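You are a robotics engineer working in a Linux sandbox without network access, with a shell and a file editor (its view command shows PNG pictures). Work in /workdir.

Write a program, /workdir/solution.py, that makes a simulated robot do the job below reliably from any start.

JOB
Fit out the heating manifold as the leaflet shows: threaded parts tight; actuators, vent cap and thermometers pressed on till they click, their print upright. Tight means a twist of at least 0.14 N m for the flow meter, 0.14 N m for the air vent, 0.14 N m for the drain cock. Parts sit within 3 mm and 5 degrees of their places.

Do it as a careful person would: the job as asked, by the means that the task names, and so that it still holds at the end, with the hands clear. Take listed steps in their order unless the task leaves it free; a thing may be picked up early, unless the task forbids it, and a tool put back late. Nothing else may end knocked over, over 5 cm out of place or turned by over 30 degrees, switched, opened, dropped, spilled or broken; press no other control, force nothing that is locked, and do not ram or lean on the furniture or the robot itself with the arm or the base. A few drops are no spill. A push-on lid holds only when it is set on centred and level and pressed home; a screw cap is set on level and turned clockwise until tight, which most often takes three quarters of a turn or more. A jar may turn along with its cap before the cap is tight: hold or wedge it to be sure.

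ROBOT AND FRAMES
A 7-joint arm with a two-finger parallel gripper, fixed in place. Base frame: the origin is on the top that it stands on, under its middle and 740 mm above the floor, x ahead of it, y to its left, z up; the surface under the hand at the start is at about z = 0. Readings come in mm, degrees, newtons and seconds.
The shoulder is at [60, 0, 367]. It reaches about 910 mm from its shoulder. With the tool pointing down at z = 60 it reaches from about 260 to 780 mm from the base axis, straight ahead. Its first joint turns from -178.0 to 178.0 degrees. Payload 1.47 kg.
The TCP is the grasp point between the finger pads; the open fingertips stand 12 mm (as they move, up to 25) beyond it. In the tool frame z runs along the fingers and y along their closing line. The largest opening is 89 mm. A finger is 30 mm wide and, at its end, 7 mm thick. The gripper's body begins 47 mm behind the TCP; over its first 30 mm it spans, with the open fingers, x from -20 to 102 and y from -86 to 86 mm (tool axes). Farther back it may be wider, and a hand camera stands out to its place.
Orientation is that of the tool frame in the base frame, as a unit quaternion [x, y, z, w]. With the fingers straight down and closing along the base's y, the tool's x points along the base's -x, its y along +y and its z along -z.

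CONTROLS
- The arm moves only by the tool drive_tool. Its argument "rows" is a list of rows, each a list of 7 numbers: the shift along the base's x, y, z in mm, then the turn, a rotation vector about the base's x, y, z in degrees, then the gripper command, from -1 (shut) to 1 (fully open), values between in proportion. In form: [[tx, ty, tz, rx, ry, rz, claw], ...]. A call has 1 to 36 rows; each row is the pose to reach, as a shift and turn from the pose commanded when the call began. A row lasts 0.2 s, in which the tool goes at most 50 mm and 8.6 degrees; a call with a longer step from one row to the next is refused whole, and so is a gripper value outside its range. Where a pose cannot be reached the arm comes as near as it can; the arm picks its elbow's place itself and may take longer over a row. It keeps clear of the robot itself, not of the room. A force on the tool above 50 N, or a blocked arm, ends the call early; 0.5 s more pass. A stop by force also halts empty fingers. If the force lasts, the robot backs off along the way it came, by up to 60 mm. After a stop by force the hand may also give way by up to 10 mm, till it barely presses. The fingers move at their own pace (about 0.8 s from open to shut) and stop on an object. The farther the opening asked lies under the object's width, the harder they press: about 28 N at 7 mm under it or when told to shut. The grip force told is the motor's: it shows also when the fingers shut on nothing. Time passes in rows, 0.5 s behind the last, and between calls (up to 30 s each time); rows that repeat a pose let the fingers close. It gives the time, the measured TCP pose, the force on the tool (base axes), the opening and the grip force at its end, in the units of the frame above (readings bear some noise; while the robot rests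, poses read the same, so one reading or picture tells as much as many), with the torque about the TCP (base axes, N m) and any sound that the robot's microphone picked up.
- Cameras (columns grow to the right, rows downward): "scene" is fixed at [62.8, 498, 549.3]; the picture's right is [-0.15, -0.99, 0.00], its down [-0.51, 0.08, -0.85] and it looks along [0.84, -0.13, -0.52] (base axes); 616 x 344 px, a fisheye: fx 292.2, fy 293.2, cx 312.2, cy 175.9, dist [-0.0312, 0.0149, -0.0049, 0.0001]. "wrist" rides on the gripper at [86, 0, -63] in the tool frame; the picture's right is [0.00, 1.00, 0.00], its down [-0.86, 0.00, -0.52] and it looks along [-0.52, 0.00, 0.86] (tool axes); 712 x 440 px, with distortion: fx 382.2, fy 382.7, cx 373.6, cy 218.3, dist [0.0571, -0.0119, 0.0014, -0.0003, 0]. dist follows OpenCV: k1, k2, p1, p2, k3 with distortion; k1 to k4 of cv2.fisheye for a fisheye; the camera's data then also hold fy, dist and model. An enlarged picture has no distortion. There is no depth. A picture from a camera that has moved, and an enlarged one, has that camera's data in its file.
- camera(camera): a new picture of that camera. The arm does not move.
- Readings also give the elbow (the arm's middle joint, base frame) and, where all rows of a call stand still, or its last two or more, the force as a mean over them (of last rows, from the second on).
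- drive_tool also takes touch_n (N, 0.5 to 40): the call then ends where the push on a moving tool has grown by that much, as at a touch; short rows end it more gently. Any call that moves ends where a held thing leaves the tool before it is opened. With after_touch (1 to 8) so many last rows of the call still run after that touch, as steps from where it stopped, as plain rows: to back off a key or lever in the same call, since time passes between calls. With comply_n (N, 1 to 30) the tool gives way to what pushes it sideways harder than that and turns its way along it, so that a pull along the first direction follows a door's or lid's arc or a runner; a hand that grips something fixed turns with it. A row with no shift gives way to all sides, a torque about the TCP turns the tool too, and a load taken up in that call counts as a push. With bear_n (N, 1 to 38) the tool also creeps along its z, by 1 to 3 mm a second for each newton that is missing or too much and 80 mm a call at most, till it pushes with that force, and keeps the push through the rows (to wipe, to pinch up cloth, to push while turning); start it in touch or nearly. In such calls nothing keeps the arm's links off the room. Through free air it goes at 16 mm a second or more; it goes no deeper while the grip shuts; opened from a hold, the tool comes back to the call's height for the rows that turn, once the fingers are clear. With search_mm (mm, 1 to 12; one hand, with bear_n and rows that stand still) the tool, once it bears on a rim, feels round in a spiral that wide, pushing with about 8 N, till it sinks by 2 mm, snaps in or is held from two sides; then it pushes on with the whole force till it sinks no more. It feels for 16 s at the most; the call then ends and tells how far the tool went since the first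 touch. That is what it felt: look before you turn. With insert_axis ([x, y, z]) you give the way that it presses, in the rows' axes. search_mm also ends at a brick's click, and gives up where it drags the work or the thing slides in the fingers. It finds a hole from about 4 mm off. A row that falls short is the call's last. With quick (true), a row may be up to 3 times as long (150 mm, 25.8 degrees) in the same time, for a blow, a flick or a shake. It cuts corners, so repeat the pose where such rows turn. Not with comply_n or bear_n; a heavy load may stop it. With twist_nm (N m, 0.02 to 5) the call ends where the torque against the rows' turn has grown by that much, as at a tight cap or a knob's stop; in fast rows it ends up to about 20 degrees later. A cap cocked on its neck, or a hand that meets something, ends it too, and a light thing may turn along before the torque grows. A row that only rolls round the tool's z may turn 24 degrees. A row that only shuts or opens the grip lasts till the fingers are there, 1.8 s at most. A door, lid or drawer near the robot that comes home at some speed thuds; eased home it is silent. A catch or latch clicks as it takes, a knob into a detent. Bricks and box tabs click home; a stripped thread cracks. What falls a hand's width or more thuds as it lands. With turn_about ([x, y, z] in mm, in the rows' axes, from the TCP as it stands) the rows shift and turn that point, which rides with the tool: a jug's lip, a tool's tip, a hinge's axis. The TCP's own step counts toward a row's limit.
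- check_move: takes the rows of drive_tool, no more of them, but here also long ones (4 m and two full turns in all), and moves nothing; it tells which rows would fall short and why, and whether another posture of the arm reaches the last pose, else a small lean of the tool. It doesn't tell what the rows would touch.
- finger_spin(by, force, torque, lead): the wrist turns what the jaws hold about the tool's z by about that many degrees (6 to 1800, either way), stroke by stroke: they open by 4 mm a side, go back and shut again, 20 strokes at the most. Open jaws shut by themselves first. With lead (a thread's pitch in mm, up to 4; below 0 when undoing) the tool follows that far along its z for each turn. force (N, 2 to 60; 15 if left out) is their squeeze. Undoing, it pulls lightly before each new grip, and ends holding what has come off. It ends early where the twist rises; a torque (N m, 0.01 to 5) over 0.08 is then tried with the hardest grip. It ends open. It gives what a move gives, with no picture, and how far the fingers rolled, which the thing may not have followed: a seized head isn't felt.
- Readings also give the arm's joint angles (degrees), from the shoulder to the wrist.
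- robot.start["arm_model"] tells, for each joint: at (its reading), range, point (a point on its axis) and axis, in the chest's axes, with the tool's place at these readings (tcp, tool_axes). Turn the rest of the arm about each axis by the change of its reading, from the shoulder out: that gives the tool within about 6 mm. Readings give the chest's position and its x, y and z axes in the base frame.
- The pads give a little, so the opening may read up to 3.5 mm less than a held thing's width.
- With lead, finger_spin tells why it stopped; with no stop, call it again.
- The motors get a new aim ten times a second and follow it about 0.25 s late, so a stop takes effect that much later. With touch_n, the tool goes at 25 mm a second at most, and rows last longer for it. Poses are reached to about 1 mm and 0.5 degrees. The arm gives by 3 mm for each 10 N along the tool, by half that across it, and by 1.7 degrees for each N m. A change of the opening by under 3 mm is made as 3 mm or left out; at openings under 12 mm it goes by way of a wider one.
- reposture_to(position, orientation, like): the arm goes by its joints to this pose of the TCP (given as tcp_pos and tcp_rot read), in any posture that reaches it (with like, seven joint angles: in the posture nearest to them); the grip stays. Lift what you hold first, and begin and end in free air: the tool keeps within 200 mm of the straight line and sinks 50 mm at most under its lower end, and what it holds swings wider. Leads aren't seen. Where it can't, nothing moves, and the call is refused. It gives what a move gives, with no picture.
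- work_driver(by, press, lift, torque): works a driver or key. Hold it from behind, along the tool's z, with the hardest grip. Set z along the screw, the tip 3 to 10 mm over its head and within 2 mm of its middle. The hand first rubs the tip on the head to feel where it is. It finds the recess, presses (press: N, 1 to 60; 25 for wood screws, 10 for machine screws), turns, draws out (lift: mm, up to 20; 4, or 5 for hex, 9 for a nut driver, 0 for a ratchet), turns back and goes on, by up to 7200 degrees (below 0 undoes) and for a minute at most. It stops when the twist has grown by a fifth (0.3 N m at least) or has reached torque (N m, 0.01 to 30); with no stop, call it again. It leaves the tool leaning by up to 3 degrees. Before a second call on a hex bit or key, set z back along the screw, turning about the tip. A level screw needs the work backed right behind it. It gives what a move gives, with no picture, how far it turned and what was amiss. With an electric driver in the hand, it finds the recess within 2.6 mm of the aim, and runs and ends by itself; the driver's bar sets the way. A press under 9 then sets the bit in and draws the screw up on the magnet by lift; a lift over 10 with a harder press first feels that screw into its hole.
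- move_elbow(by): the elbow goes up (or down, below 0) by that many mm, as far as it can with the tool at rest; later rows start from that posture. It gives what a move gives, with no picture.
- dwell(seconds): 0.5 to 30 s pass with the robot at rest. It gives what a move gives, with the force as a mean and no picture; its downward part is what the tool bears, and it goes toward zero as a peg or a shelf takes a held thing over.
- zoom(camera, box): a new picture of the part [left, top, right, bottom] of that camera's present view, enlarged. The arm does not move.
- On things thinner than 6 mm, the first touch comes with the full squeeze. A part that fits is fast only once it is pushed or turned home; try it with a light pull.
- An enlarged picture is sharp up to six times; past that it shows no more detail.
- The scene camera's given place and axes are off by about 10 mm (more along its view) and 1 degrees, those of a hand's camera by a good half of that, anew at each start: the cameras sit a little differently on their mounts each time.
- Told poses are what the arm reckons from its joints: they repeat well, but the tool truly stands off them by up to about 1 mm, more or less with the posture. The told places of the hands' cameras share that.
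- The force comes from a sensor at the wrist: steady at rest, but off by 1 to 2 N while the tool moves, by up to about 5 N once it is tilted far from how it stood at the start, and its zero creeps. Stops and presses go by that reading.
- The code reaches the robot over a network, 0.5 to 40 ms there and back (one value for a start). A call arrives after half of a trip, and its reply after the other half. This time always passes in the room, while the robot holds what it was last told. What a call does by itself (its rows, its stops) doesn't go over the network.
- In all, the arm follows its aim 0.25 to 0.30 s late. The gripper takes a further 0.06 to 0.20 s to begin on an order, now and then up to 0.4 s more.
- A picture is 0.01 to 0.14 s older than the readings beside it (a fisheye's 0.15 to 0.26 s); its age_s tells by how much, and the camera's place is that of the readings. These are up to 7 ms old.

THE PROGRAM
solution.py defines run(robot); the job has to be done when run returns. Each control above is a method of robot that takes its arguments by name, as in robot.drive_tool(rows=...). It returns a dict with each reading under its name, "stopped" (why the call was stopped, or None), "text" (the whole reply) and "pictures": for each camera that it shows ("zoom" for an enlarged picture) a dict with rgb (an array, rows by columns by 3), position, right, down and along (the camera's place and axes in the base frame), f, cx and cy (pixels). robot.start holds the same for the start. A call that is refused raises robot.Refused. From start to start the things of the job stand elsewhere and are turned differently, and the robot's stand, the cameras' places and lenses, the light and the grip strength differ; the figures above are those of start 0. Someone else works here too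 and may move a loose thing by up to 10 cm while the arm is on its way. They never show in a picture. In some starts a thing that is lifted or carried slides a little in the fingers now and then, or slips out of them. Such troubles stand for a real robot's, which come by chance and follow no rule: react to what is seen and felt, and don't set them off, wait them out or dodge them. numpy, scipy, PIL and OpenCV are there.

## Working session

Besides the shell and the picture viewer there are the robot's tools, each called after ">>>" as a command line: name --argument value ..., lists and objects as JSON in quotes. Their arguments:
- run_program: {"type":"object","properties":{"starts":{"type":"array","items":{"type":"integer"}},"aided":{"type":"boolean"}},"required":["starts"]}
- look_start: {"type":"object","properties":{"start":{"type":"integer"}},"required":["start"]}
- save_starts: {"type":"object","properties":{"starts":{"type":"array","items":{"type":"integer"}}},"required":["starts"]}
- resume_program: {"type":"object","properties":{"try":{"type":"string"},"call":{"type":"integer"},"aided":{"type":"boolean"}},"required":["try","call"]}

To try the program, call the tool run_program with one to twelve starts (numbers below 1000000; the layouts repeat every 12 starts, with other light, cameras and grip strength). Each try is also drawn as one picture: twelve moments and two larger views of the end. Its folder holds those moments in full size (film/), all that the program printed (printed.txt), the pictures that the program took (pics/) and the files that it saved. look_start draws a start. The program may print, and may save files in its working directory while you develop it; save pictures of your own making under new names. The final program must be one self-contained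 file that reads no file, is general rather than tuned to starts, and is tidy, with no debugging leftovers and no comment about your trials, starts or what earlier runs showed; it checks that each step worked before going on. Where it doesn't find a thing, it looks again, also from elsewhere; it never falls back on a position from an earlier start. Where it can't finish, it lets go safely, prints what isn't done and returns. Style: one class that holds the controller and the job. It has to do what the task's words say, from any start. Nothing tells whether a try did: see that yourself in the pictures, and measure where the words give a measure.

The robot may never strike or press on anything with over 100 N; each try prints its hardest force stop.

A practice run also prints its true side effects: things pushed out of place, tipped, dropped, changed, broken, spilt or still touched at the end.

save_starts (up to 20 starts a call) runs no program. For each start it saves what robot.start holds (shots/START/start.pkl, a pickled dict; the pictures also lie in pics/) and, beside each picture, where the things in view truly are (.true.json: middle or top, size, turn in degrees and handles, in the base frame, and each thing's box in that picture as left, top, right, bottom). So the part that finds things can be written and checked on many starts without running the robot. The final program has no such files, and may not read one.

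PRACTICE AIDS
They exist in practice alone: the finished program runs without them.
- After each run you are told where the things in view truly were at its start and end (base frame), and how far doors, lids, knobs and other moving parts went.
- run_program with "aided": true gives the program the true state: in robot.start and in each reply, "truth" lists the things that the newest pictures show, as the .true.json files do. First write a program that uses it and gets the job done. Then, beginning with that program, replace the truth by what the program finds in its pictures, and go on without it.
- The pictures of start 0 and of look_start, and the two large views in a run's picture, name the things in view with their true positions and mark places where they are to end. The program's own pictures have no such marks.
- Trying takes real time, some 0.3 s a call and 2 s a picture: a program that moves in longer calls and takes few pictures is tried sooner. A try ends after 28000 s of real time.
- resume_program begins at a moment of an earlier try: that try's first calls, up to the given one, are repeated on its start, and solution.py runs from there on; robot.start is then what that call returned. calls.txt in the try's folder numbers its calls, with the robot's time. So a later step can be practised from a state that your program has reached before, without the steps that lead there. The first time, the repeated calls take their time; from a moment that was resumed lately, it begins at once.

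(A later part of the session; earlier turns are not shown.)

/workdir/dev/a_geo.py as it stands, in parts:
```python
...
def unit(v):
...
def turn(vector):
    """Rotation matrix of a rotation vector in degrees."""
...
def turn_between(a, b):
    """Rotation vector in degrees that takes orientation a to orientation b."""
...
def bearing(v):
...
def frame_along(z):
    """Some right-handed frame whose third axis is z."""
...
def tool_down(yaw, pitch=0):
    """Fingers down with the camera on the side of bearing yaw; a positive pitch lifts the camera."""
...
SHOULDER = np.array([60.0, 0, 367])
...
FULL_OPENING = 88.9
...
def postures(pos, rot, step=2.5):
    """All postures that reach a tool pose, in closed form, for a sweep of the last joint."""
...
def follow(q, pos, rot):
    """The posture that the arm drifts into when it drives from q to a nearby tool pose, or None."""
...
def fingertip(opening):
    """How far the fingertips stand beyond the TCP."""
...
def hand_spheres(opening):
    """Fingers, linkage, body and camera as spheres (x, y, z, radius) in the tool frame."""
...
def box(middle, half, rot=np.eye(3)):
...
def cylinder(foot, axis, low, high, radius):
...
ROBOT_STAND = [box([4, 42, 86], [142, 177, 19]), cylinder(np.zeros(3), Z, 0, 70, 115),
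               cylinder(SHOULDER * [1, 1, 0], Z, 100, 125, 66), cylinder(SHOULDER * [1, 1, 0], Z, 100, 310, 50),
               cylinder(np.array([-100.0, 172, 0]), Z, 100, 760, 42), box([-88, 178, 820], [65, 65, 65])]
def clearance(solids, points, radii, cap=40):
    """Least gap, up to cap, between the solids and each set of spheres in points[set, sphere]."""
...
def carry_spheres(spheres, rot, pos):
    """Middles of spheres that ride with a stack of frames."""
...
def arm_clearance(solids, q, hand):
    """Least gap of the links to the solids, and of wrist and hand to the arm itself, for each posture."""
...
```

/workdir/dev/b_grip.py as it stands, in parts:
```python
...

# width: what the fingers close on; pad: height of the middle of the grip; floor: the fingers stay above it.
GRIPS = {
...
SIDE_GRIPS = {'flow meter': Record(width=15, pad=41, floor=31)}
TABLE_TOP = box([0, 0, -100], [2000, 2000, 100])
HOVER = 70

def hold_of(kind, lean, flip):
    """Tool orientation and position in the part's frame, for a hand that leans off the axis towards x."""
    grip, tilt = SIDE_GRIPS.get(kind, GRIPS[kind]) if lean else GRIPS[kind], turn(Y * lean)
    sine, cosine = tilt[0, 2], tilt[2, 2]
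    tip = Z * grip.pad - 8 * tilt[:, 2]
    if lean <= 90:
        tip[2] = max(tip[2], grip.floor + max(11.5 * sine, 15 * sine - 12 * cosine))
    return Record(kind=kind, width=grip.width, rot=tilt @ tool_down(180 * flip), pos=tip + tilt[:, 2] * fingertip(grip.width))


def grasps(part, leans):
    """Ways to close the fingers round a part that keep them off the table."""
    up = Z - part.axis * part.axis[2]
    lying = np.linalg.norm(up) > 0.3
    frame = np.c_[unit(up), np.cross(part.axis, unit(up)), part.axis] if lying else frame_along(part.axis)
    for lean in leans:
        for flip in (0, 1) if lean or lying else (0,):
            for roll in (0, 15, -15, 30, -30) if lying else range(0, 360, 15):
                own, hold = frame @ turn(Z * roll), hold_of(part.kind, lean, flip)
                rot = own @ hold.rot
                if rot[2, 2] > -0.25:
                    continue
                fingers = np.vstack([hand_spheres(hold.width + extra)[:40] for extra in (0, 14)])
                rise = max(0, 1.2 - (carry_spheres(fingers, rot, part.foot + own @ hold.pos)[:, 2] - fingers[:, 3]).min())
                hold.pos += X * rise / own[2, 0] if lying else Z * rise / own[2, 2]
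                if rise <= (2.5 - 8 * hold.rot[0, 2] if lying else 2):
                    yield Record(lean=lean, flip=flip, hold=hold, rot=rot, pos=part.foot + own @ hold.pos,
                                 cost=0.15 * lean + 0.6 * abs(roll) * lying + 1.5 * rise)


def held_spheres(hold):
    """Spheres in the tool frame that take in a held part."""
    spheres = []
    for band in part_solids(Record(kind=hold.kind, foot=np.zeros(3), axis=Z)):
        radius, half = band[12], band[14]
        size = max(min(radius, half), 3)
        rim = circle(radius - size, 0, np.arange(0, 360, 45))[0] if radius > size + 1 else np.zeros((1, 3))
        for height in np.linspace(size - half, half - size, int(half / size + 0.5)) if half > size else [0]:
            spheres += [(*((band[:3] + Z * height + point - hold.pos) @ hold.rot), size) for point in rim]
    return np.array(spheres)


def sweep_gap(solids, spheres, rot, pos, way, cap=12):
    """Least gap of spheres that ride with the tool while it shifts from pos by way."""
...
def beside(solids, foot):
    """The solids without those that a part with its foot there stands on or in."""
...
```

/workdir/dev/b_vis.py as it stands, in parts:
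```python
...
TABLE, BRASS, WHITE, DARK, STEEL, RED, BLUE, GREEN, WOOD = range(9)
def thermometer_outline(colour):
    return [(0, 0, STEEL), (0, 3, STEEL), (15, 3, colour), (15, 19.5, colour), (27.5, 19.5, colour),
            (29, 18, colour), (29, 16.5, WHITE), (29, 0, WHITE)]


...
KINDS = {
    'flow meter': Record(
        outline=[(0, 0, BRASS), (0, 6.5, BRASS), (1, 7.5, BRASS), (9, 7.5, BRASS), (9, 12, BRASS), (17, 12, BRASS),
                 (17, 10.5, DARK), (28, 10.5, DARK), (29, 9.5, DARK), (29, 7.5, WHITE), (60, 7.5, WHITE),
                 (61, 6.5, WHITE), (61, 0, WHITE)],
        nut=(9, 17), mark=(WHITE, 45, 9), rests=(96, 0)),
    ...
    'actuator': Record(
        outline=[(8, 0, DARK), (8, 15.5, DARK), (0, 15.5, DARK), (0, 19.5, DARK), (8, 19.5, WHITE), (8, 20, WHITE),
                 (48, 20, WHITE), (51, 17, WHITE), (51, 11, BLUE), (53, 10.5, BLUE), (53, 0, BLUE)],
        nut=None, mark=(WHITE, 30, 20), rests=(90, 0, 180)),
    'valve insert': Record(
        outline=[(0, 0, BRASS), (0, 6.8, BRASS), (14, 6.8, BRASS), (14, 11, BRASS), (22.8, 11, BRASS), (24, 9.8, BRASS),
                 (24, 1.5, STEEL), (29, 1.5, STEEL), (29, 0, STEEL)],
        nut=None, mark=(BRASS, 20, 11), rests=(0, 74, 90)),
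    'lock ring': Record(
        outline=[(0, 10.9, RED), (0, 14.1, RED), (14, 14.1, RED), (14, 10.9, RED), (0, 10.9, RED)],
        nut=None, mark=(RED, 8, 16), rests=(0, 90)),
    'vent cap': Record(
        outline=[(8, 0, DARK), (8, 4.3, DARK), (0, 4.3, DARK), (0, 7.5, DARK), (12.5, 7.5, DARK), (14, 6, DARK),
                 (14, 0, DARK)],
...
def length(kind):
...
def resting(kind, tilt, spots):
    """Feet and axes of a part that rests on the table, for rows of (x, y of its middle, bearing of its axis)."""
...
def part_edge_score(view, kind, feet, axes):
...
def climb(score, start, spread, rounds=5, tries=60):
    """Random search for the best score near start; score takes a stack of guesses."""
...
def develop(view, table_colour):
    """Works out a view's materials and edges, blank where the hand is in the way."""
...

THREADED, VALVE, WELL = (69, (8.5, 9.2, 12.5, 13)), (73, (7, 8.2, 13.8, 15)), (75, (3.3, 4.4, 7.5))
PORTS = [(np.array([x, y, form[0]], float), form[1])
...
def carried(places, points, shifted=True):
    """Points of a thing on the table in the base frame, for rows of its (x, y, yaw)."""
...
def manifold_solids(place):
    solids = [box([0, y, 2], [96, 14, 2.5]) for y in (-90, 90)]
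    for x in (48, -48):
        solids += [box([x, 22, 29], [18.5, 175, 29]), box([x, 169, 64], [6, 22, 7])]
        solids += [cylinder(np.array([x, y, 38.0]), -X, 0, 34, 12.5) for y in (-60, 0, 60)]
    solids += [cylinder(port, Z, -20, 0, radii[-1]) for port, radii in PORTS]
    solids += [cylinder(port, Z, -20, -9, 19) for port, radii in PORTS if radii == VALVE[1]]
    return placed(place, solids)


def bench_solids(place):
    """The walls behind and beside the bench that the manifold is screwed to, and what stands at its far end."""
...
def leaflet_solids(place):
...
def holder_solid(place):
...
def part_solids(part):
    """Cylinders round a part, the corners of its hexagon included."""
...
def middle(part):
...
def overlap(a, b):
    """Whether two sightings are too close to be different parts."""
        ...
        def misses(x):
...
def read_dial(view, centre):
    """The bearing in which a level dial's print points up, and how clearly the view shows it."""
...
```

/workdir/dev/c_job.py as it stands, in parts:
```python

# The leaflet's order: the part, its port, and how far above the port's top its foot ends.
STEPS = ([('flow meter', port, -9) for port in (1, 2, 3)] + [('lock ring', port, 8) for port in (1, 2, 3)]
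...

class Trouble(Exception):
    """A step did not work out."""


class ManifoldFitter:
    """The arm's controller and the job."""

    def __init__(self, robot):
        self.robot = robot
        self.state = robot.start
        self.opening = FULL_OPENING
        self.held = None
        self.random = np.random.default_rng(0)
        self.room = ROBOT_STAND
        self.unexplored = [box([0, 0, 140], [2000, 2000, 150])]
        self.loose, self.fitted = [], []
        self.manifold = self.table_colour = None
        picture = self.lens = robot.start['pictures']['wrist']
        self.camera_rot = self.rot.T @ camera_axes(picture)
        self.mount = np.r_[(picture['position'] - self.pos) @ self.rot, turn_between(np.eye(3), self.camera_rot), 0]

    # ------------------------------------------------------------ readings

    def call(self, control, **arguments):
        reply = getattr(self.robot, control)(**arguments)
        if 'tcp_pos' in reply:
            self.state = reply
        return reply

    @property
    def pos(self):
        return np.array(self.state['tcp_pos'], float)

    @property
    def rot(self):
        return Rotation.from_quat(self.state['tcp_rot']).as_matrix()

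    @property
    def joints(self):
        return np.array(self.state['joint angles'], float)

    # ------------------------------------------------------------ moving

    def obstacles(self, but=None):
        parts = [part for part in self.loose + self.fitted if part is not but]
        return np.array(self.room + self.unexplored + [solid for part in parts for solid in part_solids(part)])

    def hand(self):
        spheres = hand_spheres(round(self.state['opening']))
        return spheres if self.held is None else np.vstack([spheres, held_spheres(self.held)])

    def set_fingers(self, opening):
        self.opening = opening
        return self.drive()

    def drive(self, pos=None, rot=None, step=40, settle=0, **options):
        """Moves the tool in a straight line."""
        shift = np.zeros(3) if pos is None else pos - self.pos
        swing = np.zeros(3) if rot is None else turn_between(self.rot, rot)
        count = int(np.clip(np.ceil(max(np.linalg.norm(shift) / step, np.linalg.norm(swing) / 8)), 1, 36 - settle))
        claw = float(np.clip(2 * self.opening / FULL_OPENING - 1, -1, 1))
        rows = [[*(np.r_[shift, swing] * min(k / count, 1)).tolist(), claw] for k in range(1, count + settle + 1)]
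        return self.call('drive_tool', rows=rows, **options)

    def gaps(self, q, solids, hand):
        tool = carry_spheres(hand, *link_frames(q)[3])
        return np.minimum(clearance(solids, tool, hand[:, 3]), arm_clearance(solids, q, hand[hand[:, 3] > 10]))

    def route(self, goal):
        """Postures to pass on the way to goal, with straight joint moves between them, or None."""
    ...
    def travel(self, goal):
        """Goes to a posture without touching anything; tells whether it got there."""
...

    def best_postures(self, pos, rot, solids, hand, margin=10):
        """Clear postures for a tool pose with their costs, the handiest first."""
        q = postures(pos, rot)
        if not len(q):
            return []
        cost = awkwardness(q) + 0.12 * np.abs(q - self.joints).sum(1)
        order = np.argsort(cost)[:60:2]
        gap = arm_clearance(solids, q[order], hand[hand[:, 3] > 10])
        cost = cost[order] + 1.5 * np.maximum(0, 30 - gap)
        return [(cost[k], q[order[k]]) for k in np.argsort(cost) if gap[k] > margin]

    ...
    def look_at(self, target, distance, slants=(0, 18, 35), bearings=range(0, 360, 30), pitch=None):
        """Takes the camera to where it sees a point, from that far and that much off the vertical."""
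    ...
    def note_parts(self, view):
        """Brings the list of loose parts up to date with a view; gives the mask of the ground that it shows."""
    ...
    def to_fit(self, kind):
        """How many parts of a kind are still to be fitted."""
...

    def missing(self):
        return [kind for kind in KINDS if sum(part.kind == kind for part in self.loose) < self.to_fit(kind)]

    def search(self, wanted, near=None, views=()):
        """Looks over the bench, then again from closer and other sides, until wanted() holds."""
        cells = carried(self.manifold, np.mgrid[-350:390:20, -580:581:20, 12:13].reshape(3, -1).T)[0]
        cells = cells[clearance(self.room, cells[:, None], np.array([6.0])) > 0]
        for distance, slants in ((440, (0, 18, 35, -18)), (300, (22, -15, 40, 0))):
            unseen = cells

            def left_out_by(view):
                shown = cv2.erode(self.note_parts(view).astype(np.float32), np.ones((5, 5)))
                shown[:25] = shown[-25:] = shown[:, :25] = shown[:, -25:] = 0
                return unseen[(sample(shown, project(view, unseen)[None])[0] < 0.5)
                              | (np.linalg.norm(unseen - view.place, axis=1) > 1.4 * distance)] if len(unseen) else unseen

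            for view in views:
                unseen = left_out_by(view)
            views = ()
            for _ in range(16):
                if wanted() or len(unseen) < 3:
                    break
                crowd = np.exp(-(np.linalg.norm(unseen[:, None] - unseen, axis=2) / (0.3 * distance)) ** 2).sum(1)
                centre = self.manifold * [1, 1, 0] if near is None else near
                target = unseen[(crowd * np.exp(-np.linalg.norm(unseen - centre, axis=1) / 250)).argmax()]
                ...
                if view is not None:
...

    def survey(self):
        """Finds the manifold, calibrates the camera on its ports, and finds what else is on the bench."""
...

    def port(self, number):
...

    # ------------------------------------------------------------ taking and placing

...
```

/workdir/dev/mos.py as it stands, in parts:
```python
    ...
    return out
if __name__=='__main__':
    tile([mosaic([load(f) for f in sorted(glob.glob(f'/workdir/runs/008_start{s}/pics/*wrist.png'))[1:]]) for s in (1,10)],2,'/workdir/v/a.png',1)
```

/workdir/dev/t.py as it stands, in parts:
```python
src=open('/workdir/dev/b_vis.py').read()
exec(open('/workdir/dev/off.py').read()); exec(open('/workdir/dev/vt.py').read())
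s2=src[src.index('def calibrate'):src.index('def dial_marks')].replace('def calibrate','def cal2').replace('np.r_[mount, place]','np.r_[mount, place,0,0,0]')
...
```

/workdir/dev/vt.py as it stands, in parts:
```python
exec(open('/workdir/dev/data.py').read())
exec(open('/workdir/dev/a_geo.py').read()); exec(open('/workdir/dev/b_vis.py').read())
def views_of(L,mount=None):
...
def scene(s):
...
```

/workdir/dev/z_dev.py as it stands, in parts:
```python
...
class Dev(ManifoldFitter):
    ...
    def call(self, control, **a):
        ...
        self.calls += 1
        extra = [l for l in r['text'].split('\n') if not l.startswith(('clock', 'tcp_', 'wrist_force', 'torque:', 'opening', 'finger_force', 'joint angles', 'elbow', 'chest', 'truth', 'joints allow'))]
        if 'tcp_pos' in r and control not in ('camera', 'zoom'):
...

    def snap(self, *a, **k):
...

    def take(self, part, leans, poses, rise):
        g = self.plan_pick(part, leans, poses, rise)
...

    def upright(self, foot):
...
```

```bash
cd /workdir && python3 - <<'E'
s=open('dev/b_vis.py').read()
def rep(a,b,n=1):
    global s
    assert s.count(a)>=1,a
    s=s.replace(a,b)
rep("""    return [(0, 0, STEEL), (0, 3, STEEL), (15, 3, colour), (15, 19.5, colour), (27.5, 19.5, colour),
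            (29, 18, colour), (29, 16.5, WHITE), (29, 0, WHITE)]""","""    return [(0, 0, STEEL), (0, 3, STEEL), (16, 3, colour), (16, 18.7, colour), (16.8, 19.5, colour),
            (27.7, 19.5, colour), (29, 18.3, colour), (29, 16.9, WHITE), (29, 0, WHITE)]""")
rep("""        outline=[(8, 0, DARK), (8, 15.5, DARK), (0, 15.5, DARK), (0, 19.5, DARK), (8, 19.5, WHITE), (8, 20, WHITE),
                 (48, 20, WHITE), (51, 17, WHITE), (51, 11, BLUE), (53, 10.5, BLUE), (53, 0, BLUE)],""",
"""        outline=[(8, 0, DARK), (8, 15.5, DARK), (0, 15.5, DARK), (0, 19.5, DARK), (9, 19.5, WHITE), (9, 20, WHITE),
                 (27, 20, WHITE), (48.5, 20, WHITE), (51, 17, WHITE), (51, 11, BLUE), (53, 10.5, BLUE), (53, 0, BLUE)],""")
rep("""        outline=[(0, 0, BRASS), (0, 6.8, BRASS), (14, 6.8, BRASS), (14, 11, BRASS), (22.8, 11, BRASS), (24, 9.8, BRASS),
                 (24, 1.5, STEEL), (29, 1.5, STEEL), (29, 0, STEEL)],
        nut=None, mark=(BRASS, 20, 11), rests=(0, 74, 90)),""","""        outline=[(0, 0, BRASS), (0, 5.6, BRASS), (1.4, 7, BRASS), (15, 7, BRASS), (15, 11, BRASS), (24.1, 11, BRASS),
                 (25, 10.1, BRASS), (25, 1.6, STEEL), (29, 1.6, STEEL), (29, 0, STEEL)],
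        nut=None, mark=(BRASS, 20, 11), rests=(0, 74, 90)),""")
rep("""        outline=[(0, 10.9, RED), (0, 14.1, RED), (14, 14.1, RED), (14, 10.9, RED), (0, 10.9, RED)],""",
"""        outline=[(0, 10.6, RED), (0, 15.1, RED), (13.5, 15.1, RED), (14, 14.4, RED), (14, 11.9, RED), (12.8, 10.6, RED),
                 (0, 10.6, RED)],""")
rep("(12.5, 7.5, DARK), (14, 6, DARK),","(12.2, 7.5, DARK), (14, 6, DARK),")
rep("THREADED, VALVE, WELL = (69, (8.5, 9.2, 12.5, 13)), (73, (7, 8.2, 13.8, 15)), (75, (3.3, 4.4, 7.5))","THREADED, VALVE, WELL = (68, (8.5, 9.2, 12.5, 13)), (72, (7, 8.2, 13.8, 15)), (74, (3.3, 4.4, 7.5))")
rep("cylinder(port, Z, -20, -9, 19)","cylinder(port, Z, -20, -10, 19)")
s+='''

def refit_held(view, kind, foot, axis):
    """The pose of a held part that best fits a view, if it may have slid and turned between the pads."""
    rot, scale = view.tool_rot, view.focal[0] / 110
    pivot, sharp = view.tool_pos + 15 * rot[:, 2], view.edges

    def poses(slides):
        swings = Rotation.from_rotvec(slides[:, 3:] * rot[:, 1], degrees=True).as_matrix()
        return pivot + swings @ (foot - pivot) + slides[:, :3] @ rot.T, swings @ axis

    slide = np.zeros(4)
    for blur, spread, tries in ((0.8, (3, 0.3, 4, 7), 1500), (0.3, (1, 0.3, 1.2, 2.5), 400), (0.12, (0.3, 0.15, 0.4, 1), 300)):
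        view.edges = cv2.GaussianBlur(sharp, (0, 0), blur * scale)
        slide, score = climb(lambda slides: part_edge_score(view, kind, *poses(slides)), slide, spread, 3, tries)
    (foot,), (axis,) = poses(slide[None])
    return Record(foot=foot, axis=axis, slide=slide, outline=score)
'''
open('dev/b_vis.py','w').write(s)

s=open('dev/b_grip.py').read()
old=s[s.index("# width: what"):s.index("TABLE_TOP =")]
rep(old,'''# width: what the fingers close on, between the heights of band; pad: height of the middle of the grip;
# floor: the fingers stay above it.
GRIPS = {
    'flow meter': Record(width=21, band=(17, 28), pad=24, floor=18.5),
    'drain cock': Record(width=28.5, band=(43, 54), pad=48, floor=20),
    'air vent': Record(width=34.5, band=(21, 55), pad=46, floor=20),
    'actuator': Record(width=40, band=(9, 48), pad=38, floor=12),
    'valve insert': Record(width=22, band=(15, 24), pad=23, floor=16),
    'lock ring': Record(width=30.3, band=(0, 14), pad=11, floor=3),
    'vent cap': Record(width=15, band=(0, 12), pad=11.5, floor=3),
    'red thermometer': Record(width=39, band=(17, 28), pad=25, floor=17),
    'blue thermometer': Record(width=39, band=(17, 28), pad=25, floor=17),
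}
SIDE_GRIPS = {'flow meter': Record(width=15, band=(29, 60), pad=41, floor=31)}
LEANS = (0, 15, 30, 45, 55, 65, 75)
ALL_LEANS = LEANS + (90, 105, 120, 135)
''')
old=s[s.index("def hold_of"):s.index("def held_spheres")]
rep(old,'''def hold_of(kind, lean, flip):
    """Tool orientation and position in the part's frame, for a hand that leans off the axis towards x."""
    grip, tilt = SIDE_GRIPS.get(kind, GRIPS[kind]) if lean else GRIPS[kind], turn(Y * lean)
    sine, cosine = tilt[0, 2], tilt[2, 2]
    tip = Z * (grip.pad if lean < 90 else np.mean(grip.band)) - 8 * tilt[:, 2]
    if lean < 90:
        tip[2] = max(tip[2], grip.floor + max(11.5 * sine, 15 * sine - 12 * cosine))
    return Record(kind=kind, width=grip.width, band=grip.band, lean=lean, flip=flip,
                  rot=tilt @ tool_down(180 * flip), pos=tip + tilt[:, 2] * fingertip(grip.width))


def contact(hold):
    """The length along which the pads touch a held part."""
    heights = np.arange(*hold.band, 0.5)
    x, _, z = ((heights[:, None] * Z - hold.pos) @ hold.rot).T
    back = fingertip(hold.width) - z
    return 0.5 * ((back > 0.5) & (back < 25) & (np.abs(x) < 8 + 0.5 * np.minimum(back, 12))).sum()


def part_frames(axis):
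    """Frames of a part with that axis, each with its roll off the one whose x points up."""
    up = Z - axis * axis[2]
    if np.linalg.norm(up) < 0.3:
        return [(frame_along(axis) @ turn(Z * roll), 0) for roll in range(0, 360, 15)]
    return [(np.c_[unit(up), np.cross(axis, unit(up)), axis] @ turn(Z * roll), roll) for roll in (0, 15, -15, 30, -30)]


def lowest(spheres, rot, pos):
    return (carry_spheres(spheres, rot, pos)[:, 2] - spheres[:, 3]).min()


def grasps(part, leans):
    """Ways to close the fingers round a part that keep the hand off the table."""
    lying = abs(part.axis[2]) < 0.95
    for lean in leans:
        for flip in (0, 1) if lean or lying else (0,):
            for frame, roll in part_frames(part.axis):
                hold = hold_of(part.kind, lean, flip)
                rot, closed = frame @ hold.rot, hand_spheres(hold.width)
                fingers = np.vstack([closed[:40], hand_spheres(hold.width + 14)[:40]])
                rise = max(0, 1.2 - lowest(fingers, rot, part.foot + frame @ hold.pos))
                hold.pos += X * rise / frame[2, 0] if lying else Z * rise / frame[2, 2]
                pos = part.foot + frame @ hold.pos
                if rot[2, 2] < -0.25 and contact(hold) > 4 and lowest(closed[40:], rot, pos) > 2:
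                    cost = 0.15 * lean + 0.6 * abs(roll) + 1.5 * rise + 5 * max(0, 9 - contact(hold))
                    yield Record(hold=hold, rot=rot, pos=pos, back=-rot[:, 2] * HOVER, cost=cost)


''')
open('dev/b_grip.py','w').write(s)

s=open('dev/c_job.py').read()
old=s[s.index("# The leaflet's order"):s.index("class Trouble")]
rep(old,'''# ---------------------------------------------------------------- the job

# The leaflet's order: each part with its port.
STEPS = ([('flow meter', port) for port in (1, 2, 3)] + [('lock ring', port) for port in (1, 2, 3)]
         + [('drain cock', 5), ('air vent', 0), ('vent cap', 0)]
         + [('valve insert', port) for port in (6, 7, 8)] + [('actuator', port) for port in (6, 7, 8)]
         + [('blue thermometer', 9), ('red thermometer', 4)])

# Heights of the part's foot above its port: where it is clear of what stands there, where it begins to go in
# and where it ends.  The fingertips, opened by straddle, press on the part at the height top.
FITS = {
    'flow meter': Record(clear=0, rim=0, home=-9, top=61, straddle=0, finish='screw'),
    'drain cock': Record(clear=0, rim=0, home=-9, top=55, straddle=0, finish='screw'),
    'air vent': Record(clear=0, rim=0, home=-9, top=63, straddle=0, finish='screw'),
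    'lock ring': Record(clear=52, rim=20, home=8, top=14, straddle=19, finish='press'),
    'valve insert': Record(clear=0, rim=0, home=-15, top=25, straddle=8, finish='press'),
    'vent cap': Record(clear=54, rim=54, home=46, top=14, straddle=0, finish='click'),
    'actuator': Record(clear=14, rim=0, home=-10, top=53, straddle=0, finish='click'),
    'blue thermometer': Record(clear=0, rim=0, home=-16, top=29, straddle=0, finish='dial'),
    'red thermometer': Record(clear=0, rim=0, home=-16, top=29, straddle=0, finish='dial'),
}
THREAD_LEAD = 1.5
TIGHT = 0.14


''')
rep("""        self.unexplored = [box([0, 0, 140], [2000, 2000, 150])]
        self.loose, self.fitted = [], []
""","""        self.keep_out = [box([0, 0, 140], [2000, 2000, 150])]
        self.loose, self.fitted, self.misses = [], [], []
        self.clicks = 0
""")
s=s.replace("self.unexplored","self.keep_out")
rep("""            self.state = reply
        return reply
""","""            self.state = reply
        self.clicks += any(word in str(reply.get('heard')) for word in ('snap', 'click'))
        return reply
""")
rep("""    # ------------------------------------------------------------ moving
""","""    @property
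    def force(self):
        return np.array(self.state['wrist_force'], float)

    # ------------------------------------------------------------ moving
""")
old=s[s.index("    def drive(self"):s.index("    def gaps(self")]
rep(old,'''    def nudge(self, shift=0 * Z, swing=0 * Z, step=40, settle=0, **options):
        """Shifts and turns the tool evenly, then stands still for settle rows."""
        count = int(np.clip(np.ceil(max(np.linalg.norm(shift) / step, np.linalg.norm(swing) / 8)), 1, 36 - settle))
        claw = float(np.clip(2 * self.opening / FULL_OPENING - 1, -1, 1))
        rows = [[*(np.r_[shift, swing] * min(k / count, 1)).tolist(), claw] for k in range(1, count + settle + 1)]
        return self.call('drive_tool', rows=rows, **options)

    def drive(self, pos, rot=None, **options):
        """Moves the tool in a straight line."""
        return self.nudge(pos - self.pos, 0 * Z if rot is None else turn_between(self.rot, rot), **options)

    def push(self, force, floor):
        """Presses down in small steps, yielding sideways, up to a force, a height or a click; gives the height."""
        rest, given, clicks = self.force, np.zeros(3), self.clicks
        for _ in range(30):
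            load = self.force - rest
            if load[2] > force - 1.5 or self.pos[2] < floor or self.clicks > clicks:
                break
            shift = np.r_[0.1 * load[:2], -np.clip(0.3 * (force - load[2]), 0.5, 2)]
            given += shift
            if self.nudge(shift)['stopped']:
                return self.pos[2]
        height = self.pos[2]
        self.nudge(np.r_[-given[:2], 0.36 * (self.force - rest)[2]])
        return height

''')
rep("""        self.opening = opening
        return self.drive()""","""        self.opening = opening
        return self.nudge()""")
rep("""    def best_postures(self""","""    def go(self, goal):
        if not self.travel(goal):
            raise Trouble('no free way was found')

    def best_postures(self""")
old=s[s.index("    def missing(self)"):s.index("    def search(self")]
rep(old,'''    def misses_at(self, part):
        """How often a grasp has failed where a part seems to be."""
        return sum(kind == part.kind and np.linalg.norm(place - middle(part)) < 12 for kind, place in self.misses)

    def known(self, kind):
        return [part for part in self.loose if part.kind == kind and self.misses_at(part) < 3]

    def missing(self):
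        return [kind for kind in KINDS if len(self.known(kind)) < self.to_fit(kind)]

''')
s=s[:s.index("    # ------------------------------------------------------------ taking and placing")]
open('dev/c_job.py','w').write(s)
E
cat > dev/d_job.py <<'E'
    def locate(self, part):
        """Looks at a loose part from where the hand is; gives its present sighting or None."""
        view, known = self.snap(), list(self.loose)
        self.note_parts(view)
        for other in self.loose:
            if other.kind == part.kind and overlap(other, part) and not any(other is old for old in known):
                return other
        self.forget(part)
        spot, outline = climb(lambda spots: part_edge_score(view, part.kind, *resting(part.kind, part.tilt, spots)),
                              np.r_[middle(part)[:2], bearing(part.axis)], (3, 3, 6 * bool(part.tilt % 180)), 5, 400)
        (foot,), (axis,) = resting(part.kind, part.tilt, spot[None])
        seen = Record(kind=part.kind, foot=foot, axis=axis, tilt=part.tilt, trust=part.trust, outline=outline)
        if outline < 0.42 or any(overlap(seen, other) for other in self.loose):
            return None
        self.loose.append(seen)
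        return seen

    def forget(self, part):
        self.loose = [other for other in self.loose if other is not part]
        self.fitted = [other for other in self.fitted if other is not part]

    # ------------------------------------------------------------ planning

    def pick_options(self, part, leans):
        """Grasps with room for the hand on its way in and for the part on its way out, the best first."""
        solids, options = self.obstacles(but=part), []
        for grasp in grasps(part, leans):
            width = grasp.hold.width
            gaps = {extra: sweep_gap(solids, hand_spheres(width + extra), grasp.rot, grasp.pos, grasp.back) for extra in (14, 7)}
            extra = 14 if gaps[14] > 4 else 7
            if gaps[extra] > 1:
                loaded = np.vstack([hand_spheres(width), held_spheres(grasp.hold)])
                out_gap, grasp.out = max(((sweep_gap(solids, loaded, grasp.rot, grasp.pos + 2 * Z, way, 6), way)
                                          for way in (Z * HOVER, grasp.back)), key=lambda item: item[0])
                grasp.opening, grasp.ways = width + extra, [grasp.back, grasp.out]
                grasp.cost += 5 * max(0, 8 - gaps[14]) + 3 * (6 - out_gap)
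                options += [grasp] * bool(out_gap > -1.5)
        return sorted(options, key=lambda grasp: grasp.cost)

    def place_options(self, hold, target, but):
        """Ways to bring a held part down to one of a target's poses and let go of it, the best first."""
        solids, closed, opened = self.obstacles(but), hand_spheres(hold.width), hand_spheres(hold.width + 10)
        options = []
        for frame, foot in target.poses:
            rot, pos = frame @ hold.rot, foot + frame @ hold.pos
            if rot[2, 2] < -0.1 and lowest(closed, rot, pos) > 0.5 and lowest(opened[40:], rot, pos) > 2:
                ways, others = [Z * target.rise, -rot[:, 2] * 50], beside(solids, foot)
                gap = min(sweep_gap(others, closed, rot, pos, ways[0]), sweep_gap(others, opened, rot, pos, ways[1]))
                if gap > 2.5:
                    options.append(Record(frame=frame, foot=foot, rot=rot, pos=pos, ways=ways, cost=5 * max(0, 10 - gap)))
        return sorted(options, key=lambda option: option.cost)

    def best_reachable(self, options, opening, but=None, most=10):
        """The option that is cheapest with the arm's posture counted in, or None."""
        solids, found = self.obstacles(but), []
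        for option in options:
            reached = len(found) < most and self.reach(option.pos, option.rot, option.ways, solids, hand_spheres(opening))
            if reached:
                option.total, option.postures = option.cost + reached[0], reached[1]
                found.append(option)
        return min(found, key=lambda option: option.total, default=None)

    def plan_place(self, hold, target, but=None):
        return self.best_reachable(self.place_options(hold, target, but), hold.width + 10, but, 12)

    def plan_pick(self, part, leans, target=None):
        """The best grasp of a part, or None; with a target, the best one that also lets it be put there."""
        options, plans = self.pick_options(part, leans), []
        for key in dict.fromkeys((grasp.hold.lean, grasp.hold.flip) for grasp in options):
            alike = [grasp for grasp in options if (grasp.hold.lean, grasp.hold.flip) == key]
            grasp = self.best_reachable(alike, alike[0].opening, part)
            place = grasp and (self.plan_place(grasp.hold, target, part) if target else Record(total=0))
            if place:
                grasp.total += place.total + 60 * self.misses_at(part)
                plans.append(grasp)
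                if key == (0, 0) and grasp.cost < 15:
                    break
        return min(plans, key=lambda grasp: grasp.total, default=None)

    def port_target(self, step):
        fit = FITS[step.kind]
        foot = self.port(step.port) + Z * fit.home
        return Record(poses=[(frame, foot) for frame, _ in part_frames(Z)], rise=fit.clear + 14 - fit.home)

    def table_targets(self, kind, near, but=None):
        """Ways to rest a part on free spots of the table from which it is easy to take, the most useful first."""
        cells = carried(self.manifold, np.mgrid[-280:300:30, -500:501:30, 25:26].reshape(3, -1).T)[0]
        room = clearance(self.obstacles(but), cells[:, None], np.zeros(1), 130)
        reach = np.linalg.norm((cells - SHOULDER)[:, :2], axis=1)
        cost = 0.15 * np.linalg.norm(cells - near, axis=1) + 0.5 * np.abs(reach - 450) - 2 * room
        spots = []
        for cell in cells[np.argsort(cost)][room[np.argsort(cost)] > 50]:
            if len(spots) < 3 and all(np.linalg.norm(cell - spot) > 100 for spot in spots):
                spots.append(cell)
        for tilt in KINDS[kind].rests[:1] if FITS[kind].finish == 'screw' else (0, 90):
            for spot in spots:
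                ways = bearing(SHOULDER - spot) + np.array([0, 40, -40, 80, -80] if tilt else [0])
                rests = zip(*resting(kind, tilt, np.array([[*spot[:2], way] for way in ways])))
                yield Record(poses=[(frame, foot) for foot, axis in rests for frame, _ in part_frames(axis)], rise=45, tilt=tilt)

    # ------------------------------------------------------------ taking and placing

    def holding(self):
        return self.held is not None and abs(self.state['opening'] - self.held.width) < 4

    def take(self, part, plan):
        """Picks up a loose part, after a last look at it from just before the grasp."""
        self.set_fingers(plan.opening)
        self.go(plan.postures[1])
        seen = self.locate(part)
        self.misses.append((part.kind, middle(part)))
        if seen is None:
            raise Trouble(f'the {part.kind} is not where it was')
        options = [grasp for grasp in self.pick_options(seen, [plan.hold.lean]) if grasp.hold.flip == plan.hold.flip
                   and np.linalg.norm(grasp.pos - plan.pos) < 15 and np.linalg.norm(turn_between(grasp.rot, plan.rot)) < 20]
        if not options:
            raise Trouble(f'the {part.kind} needs another grasp')
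        grasp = min(options, key=lambda grasp: np.linalg.norm(turn_between(grasp.rot, plan.rot)))
        self.opening = grasp.opening
        self.drive(grasp.pos + 0.6 * grasp.back, grasp.rot)
        self.drive(grasp.pos, grasp.rot, step=5, touch_n=5)
        if np.linalg.norm(self.pos - grasp.pos) < 4:
            self.set_fingers(0)
            self.held = grasp.hold
        if not self.holding():
            self.let_go(grasp.opening, grasp.back)
            raise Trouble(f'the fingers did not get round the {part.kind}')
        self.misses.pop()
        self.forget(seen)
        self.nudge(grasp.out, step=20)
        if not self.holding():
            raise Trouble(f'the {part.kind} slipped out of the fingers')

    def let_go(self, opening, way):
        self.held = None
        self.set_fingers(opening)
        self.nudge(way, step=15)

    def check_hold(self):
        """Looks at the held part and takes into account how it has slid."""
        frame = self.rot @ self.held.rot.T
        foot = self.pos - frame @ self.held.pos
        view = self.snap(foot + frame[:, 2] * length(self.held.kind) / 2, length(self.held.kind) + 45)
        if not self.holding():
            raise Trouble(f'the {self.held.kind} slipped out of the fingers')
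        frame = view.tool_rot @ self.held.rot.T
        return refit_held(view, self.held.kind, view.tool_pos - frame @ self.held.pos, frame[:, 2])

    def bring_over(self, target):
        """Carries the held part to above a target; gives the way of placing it, or None."""
        place = self.plan_place(self.held, target)
        if place is not None:
            self.go(place.postures[1])
            self.check_hold()
            place.rot, place.pos = place.frame @ self.held.rot, place.foot + place.frame @ self.held.pos
            self.drive(place.pos + place.ways[0], place.rot)
        return place

    def put_down(self, targets):
        """Sets the held part down on the table."""
        for target in targets:
            place = self.bring_over(target)
            if place is not None:
                self.drive(place.pos - 6 * Z, place.rot, step=3, touch_n=2.5)
                self.loose.append(Record(kind=self.held.kind, foot=place.foot, axis=place.frame[:, 2], tilt=target.tilt, trust=0))
                return self.let_go(self.held.width + 10, place.ways[1])
        raise Trouble(f'there is no room to put the {self.held.kind} down')

    def move_aside(self, part):
        """Moves a loose part to where it is easier to take; tells whether there was a way."""
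        for target in self.table_targets(part.kind, part.foot, part):
            plan = self.plan_pick(part, ALL_LEANS, target)
            if plan is not None:
                self.take(part, plan)
                self.put_down([target, *self.table_targets(part.kind, part.foot)])
                return True
        return False

    def fetch(self, step):
        """Picks up a part for a step in a grasp that it can be fitted with."""
        for _ in range(4):
            if not self.known(step.kind) and not self.search(lambda: self.known(step.kind), self.pos * [1, 1, 0]):
                raise Hopeless(f'no {step.kind} was found')
            parts = self.known(step.kind)
            plans = [(part, self.plan_pick(part, LEANS, self.port_target(step))) for part in parts]
            plans = [(part, plan) for part, plan in plans if plan is not None]
            if plans:
                return self.take(*min(plans, key=lambda item: item[1].total))
            near = [other for other in self.loose if 0 < min(np.linalg.norm(other.foot - part.foot) for part in parts) < 110]
            if not any(self.move_aside(part) for part in parts + near):
                break
        raise Hopeless(f'the hand cannot get at the {step.kind}')

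    def boxed_in(self, part, steps):
        """Whether the hand could no longer get at a loose part once those before it are fitted."""
        last = max((k for k, step in enumerate(steps) if step.kind == part.kind), default=0)
        if last == 0 or np.linalg.norm(part.foot[:2] - self.manifold[:2]) > 300:
            return False
        self.keep_out = [solid for step in steps[:last] for solid in part_solids(
            Record(kind=step.kind, foot=self.port(step.port) + Z * FITS[step.kind].home, axis=Z))]
        plan = self.plan_pick(part, ALL_LEANS)
        self.keep_out = []
        return plan is None or plan.cost > 45

    def make_room(self, steps):
        """Moves aside the parts that the work would box in."""
        tried = []
        for _ in STEPS:
            part = next((part for part in self.loose if all(np.linalg.norm(part.foot - foot) > 10 for foot in tried)
                         and self.boxed_in(part, steps)), None)
            if part is None:
                break
            if not self.move_aside(part):
                tried.append(part.foot)

    # ------------------------------------------------------------ fitting

    def set_in(self, step):
        """Starts the held part in its port and lets go of it."""
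        fit = FITS[step.kind]
        place = self.bring_over(self.port_target(step))
        if place is None:
            raise Trouble(f'the {step.kind} cannot be fitted in this grasp')

        def depth():
            return fit.rim - fit.home - (self.pos - place.pos)[2]

        self.drive(place.pos - 3 * Z, place.rot, step=3, touch_n=3)
        if depth() < 2.8 and self.holding():
            self.nudge(settle=3, bear_n=8 if fit.finish == 'screw' else 12, search_mm=4, insert_axis=[0, 0, -1])
            self.nudge(Z * 3)
        if depth() > 0.5 and fit.finish != 'screw' and self.holding():
            self.push(18, self.pos[2] + depth() - 5)
        if depth() < 1 or not self.holding():
            self.nudge(place.ways[0], step=15)
            raise Trouble(f'the {step.kind} did not go in')
        step.part = Record(kind=step.kind, foot=self.port(step.port) + Z * max(fit.rim - depth(), fit.home), axis=Z)
        self.fitted.append(step.part)
        self.let_go(self.held.width + 10, place.ways[1])

    def stand_over(self, pos, opening, sweeps=(0,)):
        """Takes the hand, fingers down, to above pos; gives its orientation and the clockwise turn it has room for."""
        solids, hand = beside(self.obstacles(), pos), hand_spheres(opening)
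        gaps = {yaw: sweep_gap(solids, hand, tool_down(yaw), pos, Z * 45) for yaw in range(0, 360, 15)}
        for sweep in sweeps:
            found = []
            for yaw in gaps:
                gap = min(gaps[(yaw - by) % 360] for by in range(0, sweep + 1, 15))
                for cost, q in self.best_postures(pos, tool_down(yaw), solids, hand)[:3] if gap > 3 else ():
                    rolled = q + np.outer(np.linspace(0, sweep, 5), np.arange(7) == 6)
                    above = follow(q, pos + Z * 45, tool_down(yaw))
                    if (above is not None and (not sweep or rolled[-1, 6] < 145)
                            and arm_clearance(solids, rolled, hand[hand[:, 3] > 10]).min() > 8):
                        found.append((cost + 5 * max(0, 10 - gap), yaw, above))
            if found:
                _, yaw, above = min(found, key=lambda item: item[0])
                self.set_fingers(opening)
                self.go(above)
                return tool_down(yaw), sweep
        raise Trouble('there is no room for the hand')

    def grip_fitted(self, step, pos, rot):
        """Closes the fingers from above round the part that stands in a port."""
        self.drive(pos, rot, step=5, touch_n=5)
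        if abs(self.pos[2] - pos[2]) > 4:
            raise Trouble(f'the {step.kind} does not stand straight')
        self.set_fingers(0)
        if abs(self.state['opening'] - GRIPS[step.kind].width) > 4:
            self.gone(step)

    def gone(self, step):
        self.forget(step.part)
        step.part = None
        raise Trouble(f'the {step.kind} is not in its port')

    def touch_top(self, step):
        """Sets the fingertips on a fitted part; gives the height that the tool has when the part is home."""
        fit = FITS[step.kind]
        pos = step.part.foot + Z * (fit.top + fingertip(fit.straddle))
        home = self.port(step.port)[2] + fit.home + fit.top + fingertip(fit.straddle)
        rot, _ = self.stand_over(pos, fit.straddle)
        self.drive(pos * [1, 1, 0] + Z * (home - 6), rot, step=4, touch_n=3)
        if self.pos[2] < home - 4:
            self.gone(step)
        if self.pos[2] > home + fit.rim - fit.home + 2:
            raise Trouble(f'the {step.kind} stands too high')
        return home

    def press_home(self, step):
        """Presses a part down with the fingertips until it clicks or, where it has no click, sits."""
        home = self.touch_top(step)
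        clicks = FITS[step.kind].finish != 'press'
        for force in (30, 42):
            short = self.push(force, home - 4) - home
            seated = short < 1.5 and (self.clicks > step.clicks or not clicks)
            if seated:
                break
        self.nudge(Z * 50)
        step.part.foot[2] = self.port(step.port)[2] + FITS[step.kind].home + max(short, 0)
        if not seated:
            raise Trouble(f'the {step.kind} did not go home')

    def twist_felt(self):
        """The twist that the gripped part bears when it is turned on gently, up to a little more than tight."""
        rest, twist = self.state['torque'][2], 0
        self.set_fingers(0)
        for _ in range(12):
            twist = self.nudge(swing=-1.5 * Z)['torque'][2] - rest
            if twist > 1.3 * TIGHT:
                break
        self.nudge(swing=Z * 0.5)
        return twist

    def screw_home(self, step):
        """Turns a threaded part until it is tight, and checks its twist and its height."""
        hold, home = hold_of(step.kind, 0, 0), self.port(step.port)[2] + FITS[step.kind].home
        opening = hold.width + 12
        rot, sweep = self.stand_over(step.part.foot + hold.pos, opening + 4, (120, 90, 60, 45, 30))
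        self.grip_fitted(step, step.part.foot + hold.pos, rot)
        for _ in range(1620 // sweep):
            reply = self.call('finger_spin', by=sweep, lead=THREAD_LEAD, torque=1.4 * TIGHT, force=15)
            self.opening = self.state['opening']
            step.part.foot[2] = max(home, step.part.foot[2] - THREAD_LEAD * reply['fingers rolled'] / 360)
            self.drive(step.part.foot + hold.pos, rot)
            if reply['stopped']:
                break
        twist = self.twist_felt()
        self.let_go(opening, Z * 50)
        if twist < 1.15 * TIGHT:
            raise Trouble(f'the {step.kind} is not tight')
        short = -self.touch_top(step) + self.pos[2]
        self.nudge(Z * 40)
        step.part.foot[2] = home + max(short, 0)
        if short > 2:
            raise Trouble(f'the {step.kind} is jammed in its thread')

    def print_error(self, step):
        """By how much a fitted dial has to be turned anticlockwise for its print to stand upright."""
        centre = step.part.foot + Z * length(step.kind)
        for slant in (None, 45, 25, 55):
            if slant is None or self.look_at(centre, 160, (slant,)) is not None:
                up, clarity = read_dial(self.snap(centre, 55), centre)
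                if clarity > 0.35:
                    return (self.manifold[2] - up + 180) % 360 - 180
        raise Trouble(f'the print of the {step.kind} cannot be read')

    def set_print(self, step):
        """Turns a fitted dial, stroke by stroke, until its print stands upright."""
        hold = hold_of(step.kind, 0, 0)
        pos, opening = step.part.foot + hold.pos, hold.width + 10
        for _ in range(4):
            error = self.print_error(step)
            if abs(error) < 2:
                return
            rot, sweep = self.stand_over(pos, opening, [by for by in (120, 90, 60, 45, 30, 15) if by < abs(error) + 30])
            strokes = int(np.ceil(abs(error) / sweep))
            start = rot if error < 0 else turn(-Z * error / strokes) @ rot
            for _ in range(strokes):
                self.drive(pos * [1, 1, 0] + Z * self.pos[2], start)
                self.grip_fitted(step, pos, start)
                self.nudge(swing=Z * error / strokes)
                self.set_fingers(opening)
            self.nudge(Z * 45, step=15)
        raise Trouble(f'the print of the {step.kind} does not stand upright')

    def fit(self, step):
        """Does what is left to do of a step."""
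        if step.part is None:
            if not self.holding():
                self.fetch(step)
            step.clicks = self.clicks
            self.set_in(step)
        finish = FITS[step.kind].finish
        if finish == 'screw':
            return self.screw_home(step)
        if finish == 'dial':
            self.set_print(step)
        self.press_home(step)
        if finish == 'dial':
            self.set_print(step)

    # ------------------------------------------------------------ the whole job

    def recover(self):
        """Gets the hand free and empty after something went wrong, and looks for what has gone astray."""
        self.call('dwell', seconds=1)
        near = self.pos * [1, 1, 0]
        if not self.holding():
            self.held = None
            if self.opening == 0 and self.state['opening'] > 4:
                self.set_fingers(self.state['opening'] + 10)
        if self.gaps(self.joints[None], np.vstack([self.obstacles(), TABLE_TOP]), self.hand())[0] < 15:
            self.nudge(45 * (Z if self.held else -self.rot[:, 2]), step=5, touch_n=20)
        if self.held is not None:
            self.put_down(self.table_targets(self.held.kind, near))
        if set(self.missing()) - self.given_up:
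            self.search(lambda: not set(self.missing()) - self.given_up, near)
            self.given_up |= set(self.missing())

    def persist(self, action, attempts):
        """Tries an action, recovering after each failure; gives what went wrong last, or None."""
        problem = None
        for _ in range(attempts):
            try:
                if problem is not None:
                    self.recover()
                action()
                return None
            except (Trouble, self.robot.Refused) as trouble:
                problem = trouble
                print('trouble:', trouble)
                if isinstance(trouble, Hopeless):
                    break
        try:
            self.recover()
        except (Trouble, self.robot.Refused) as trouble:
            print('trouble:', trouble)
        return problem

    def withdraw(self):
        """Takes the empty hand up, clear of the work."""
        if self.held is not None:
            self.nudge(-Z * min(self.pos[2], 170), step=5, touch_n=3)
            self.let_go(self.state['opening'] + 12, -self.rot[:, 2] * 50)
        self.nudge(Z * 80, touch_n=10)

    def work(self):
        steps = [Record(kind=kind, port=port, part=None, problem='not begun') for kind, port in STEPS]
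        try:
            self.survey()
        except (Trouble, self.robot.Refused) as trouble:
            print('not done: nothing was fitted, since', trouble)
            return
        self.persist(lambda: self.make_room(steps), 5)
        for step in steps:
            if any(other.problem and other.port == step.port for other in steps[:steps.index(step)]):
                step.problem = 'the part under it is not fitted'
            else:
                step.problem = self.persist(lambda: self.fit(step), 8)
        self.withdraw()
        for step in steps:
            if step.problem:
                print(f'not done: {step.kind} at port {step.port}: {step.problem}')
        print(f'{sum(not step.problem for step in steps)} of {len(steps)} parts fitted and checked')
E
python3 - <<'E'
s=open('/workdir/dev/c_job.py').read()
s=s.replace('''class ManifoldFitter:''','''class Hopeless(Trouble):
    """Trying a step again would not help."""


class ManifoldFitter:''').replace("        self.clicks = 0\n","        self.clicks, self.given_up = 0, set()\n")
open('/workdir/dev/c_job.py','w').write(s)
s=open('/workdir/dev/z_dev.py').read()
s=s[:s.index("    def take(self")]
open('/workdir/dev/z_dev.py','w').write(s)
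E
sed -i 's/dev\/c_job.py/dev\/c_job.py dev\/d_job.py/' m
cat > dev/off.py <<'E'
import sys,os; sys.path.insert(0,'/workdir/dev'); from tile import tile
_src=''.join(open(f'/workdir/dev/{f}.py').read() for f in ('a_geo','b_vis','b_grip','c_job','d_job','z_dev')); open('/workdir/dev/_all.py','w').write(_src)
exec(compile(_src,'/workdir/dev/_all.py','exec'))
import glob
def rundir(p): return sorted(glob.glob('/workdir/runs/'+p+'*'))[-1]
def offline(run,call):
    j=Dev.__new__(Dev); j.state={'joint angles':[34.7,3.6,7.3,113,-.5,63.4,-137.8],'opening':88.9}
    j.__dict__.update(keep_out=[],misses=[],clicks=0,given_up=set())
    j.__dict__.update(pickle.load(open(f'{rundir(run)}/ck{call}.pkl','rb'))); j.logf=sys.stdout
    return j
def shot(run,i):
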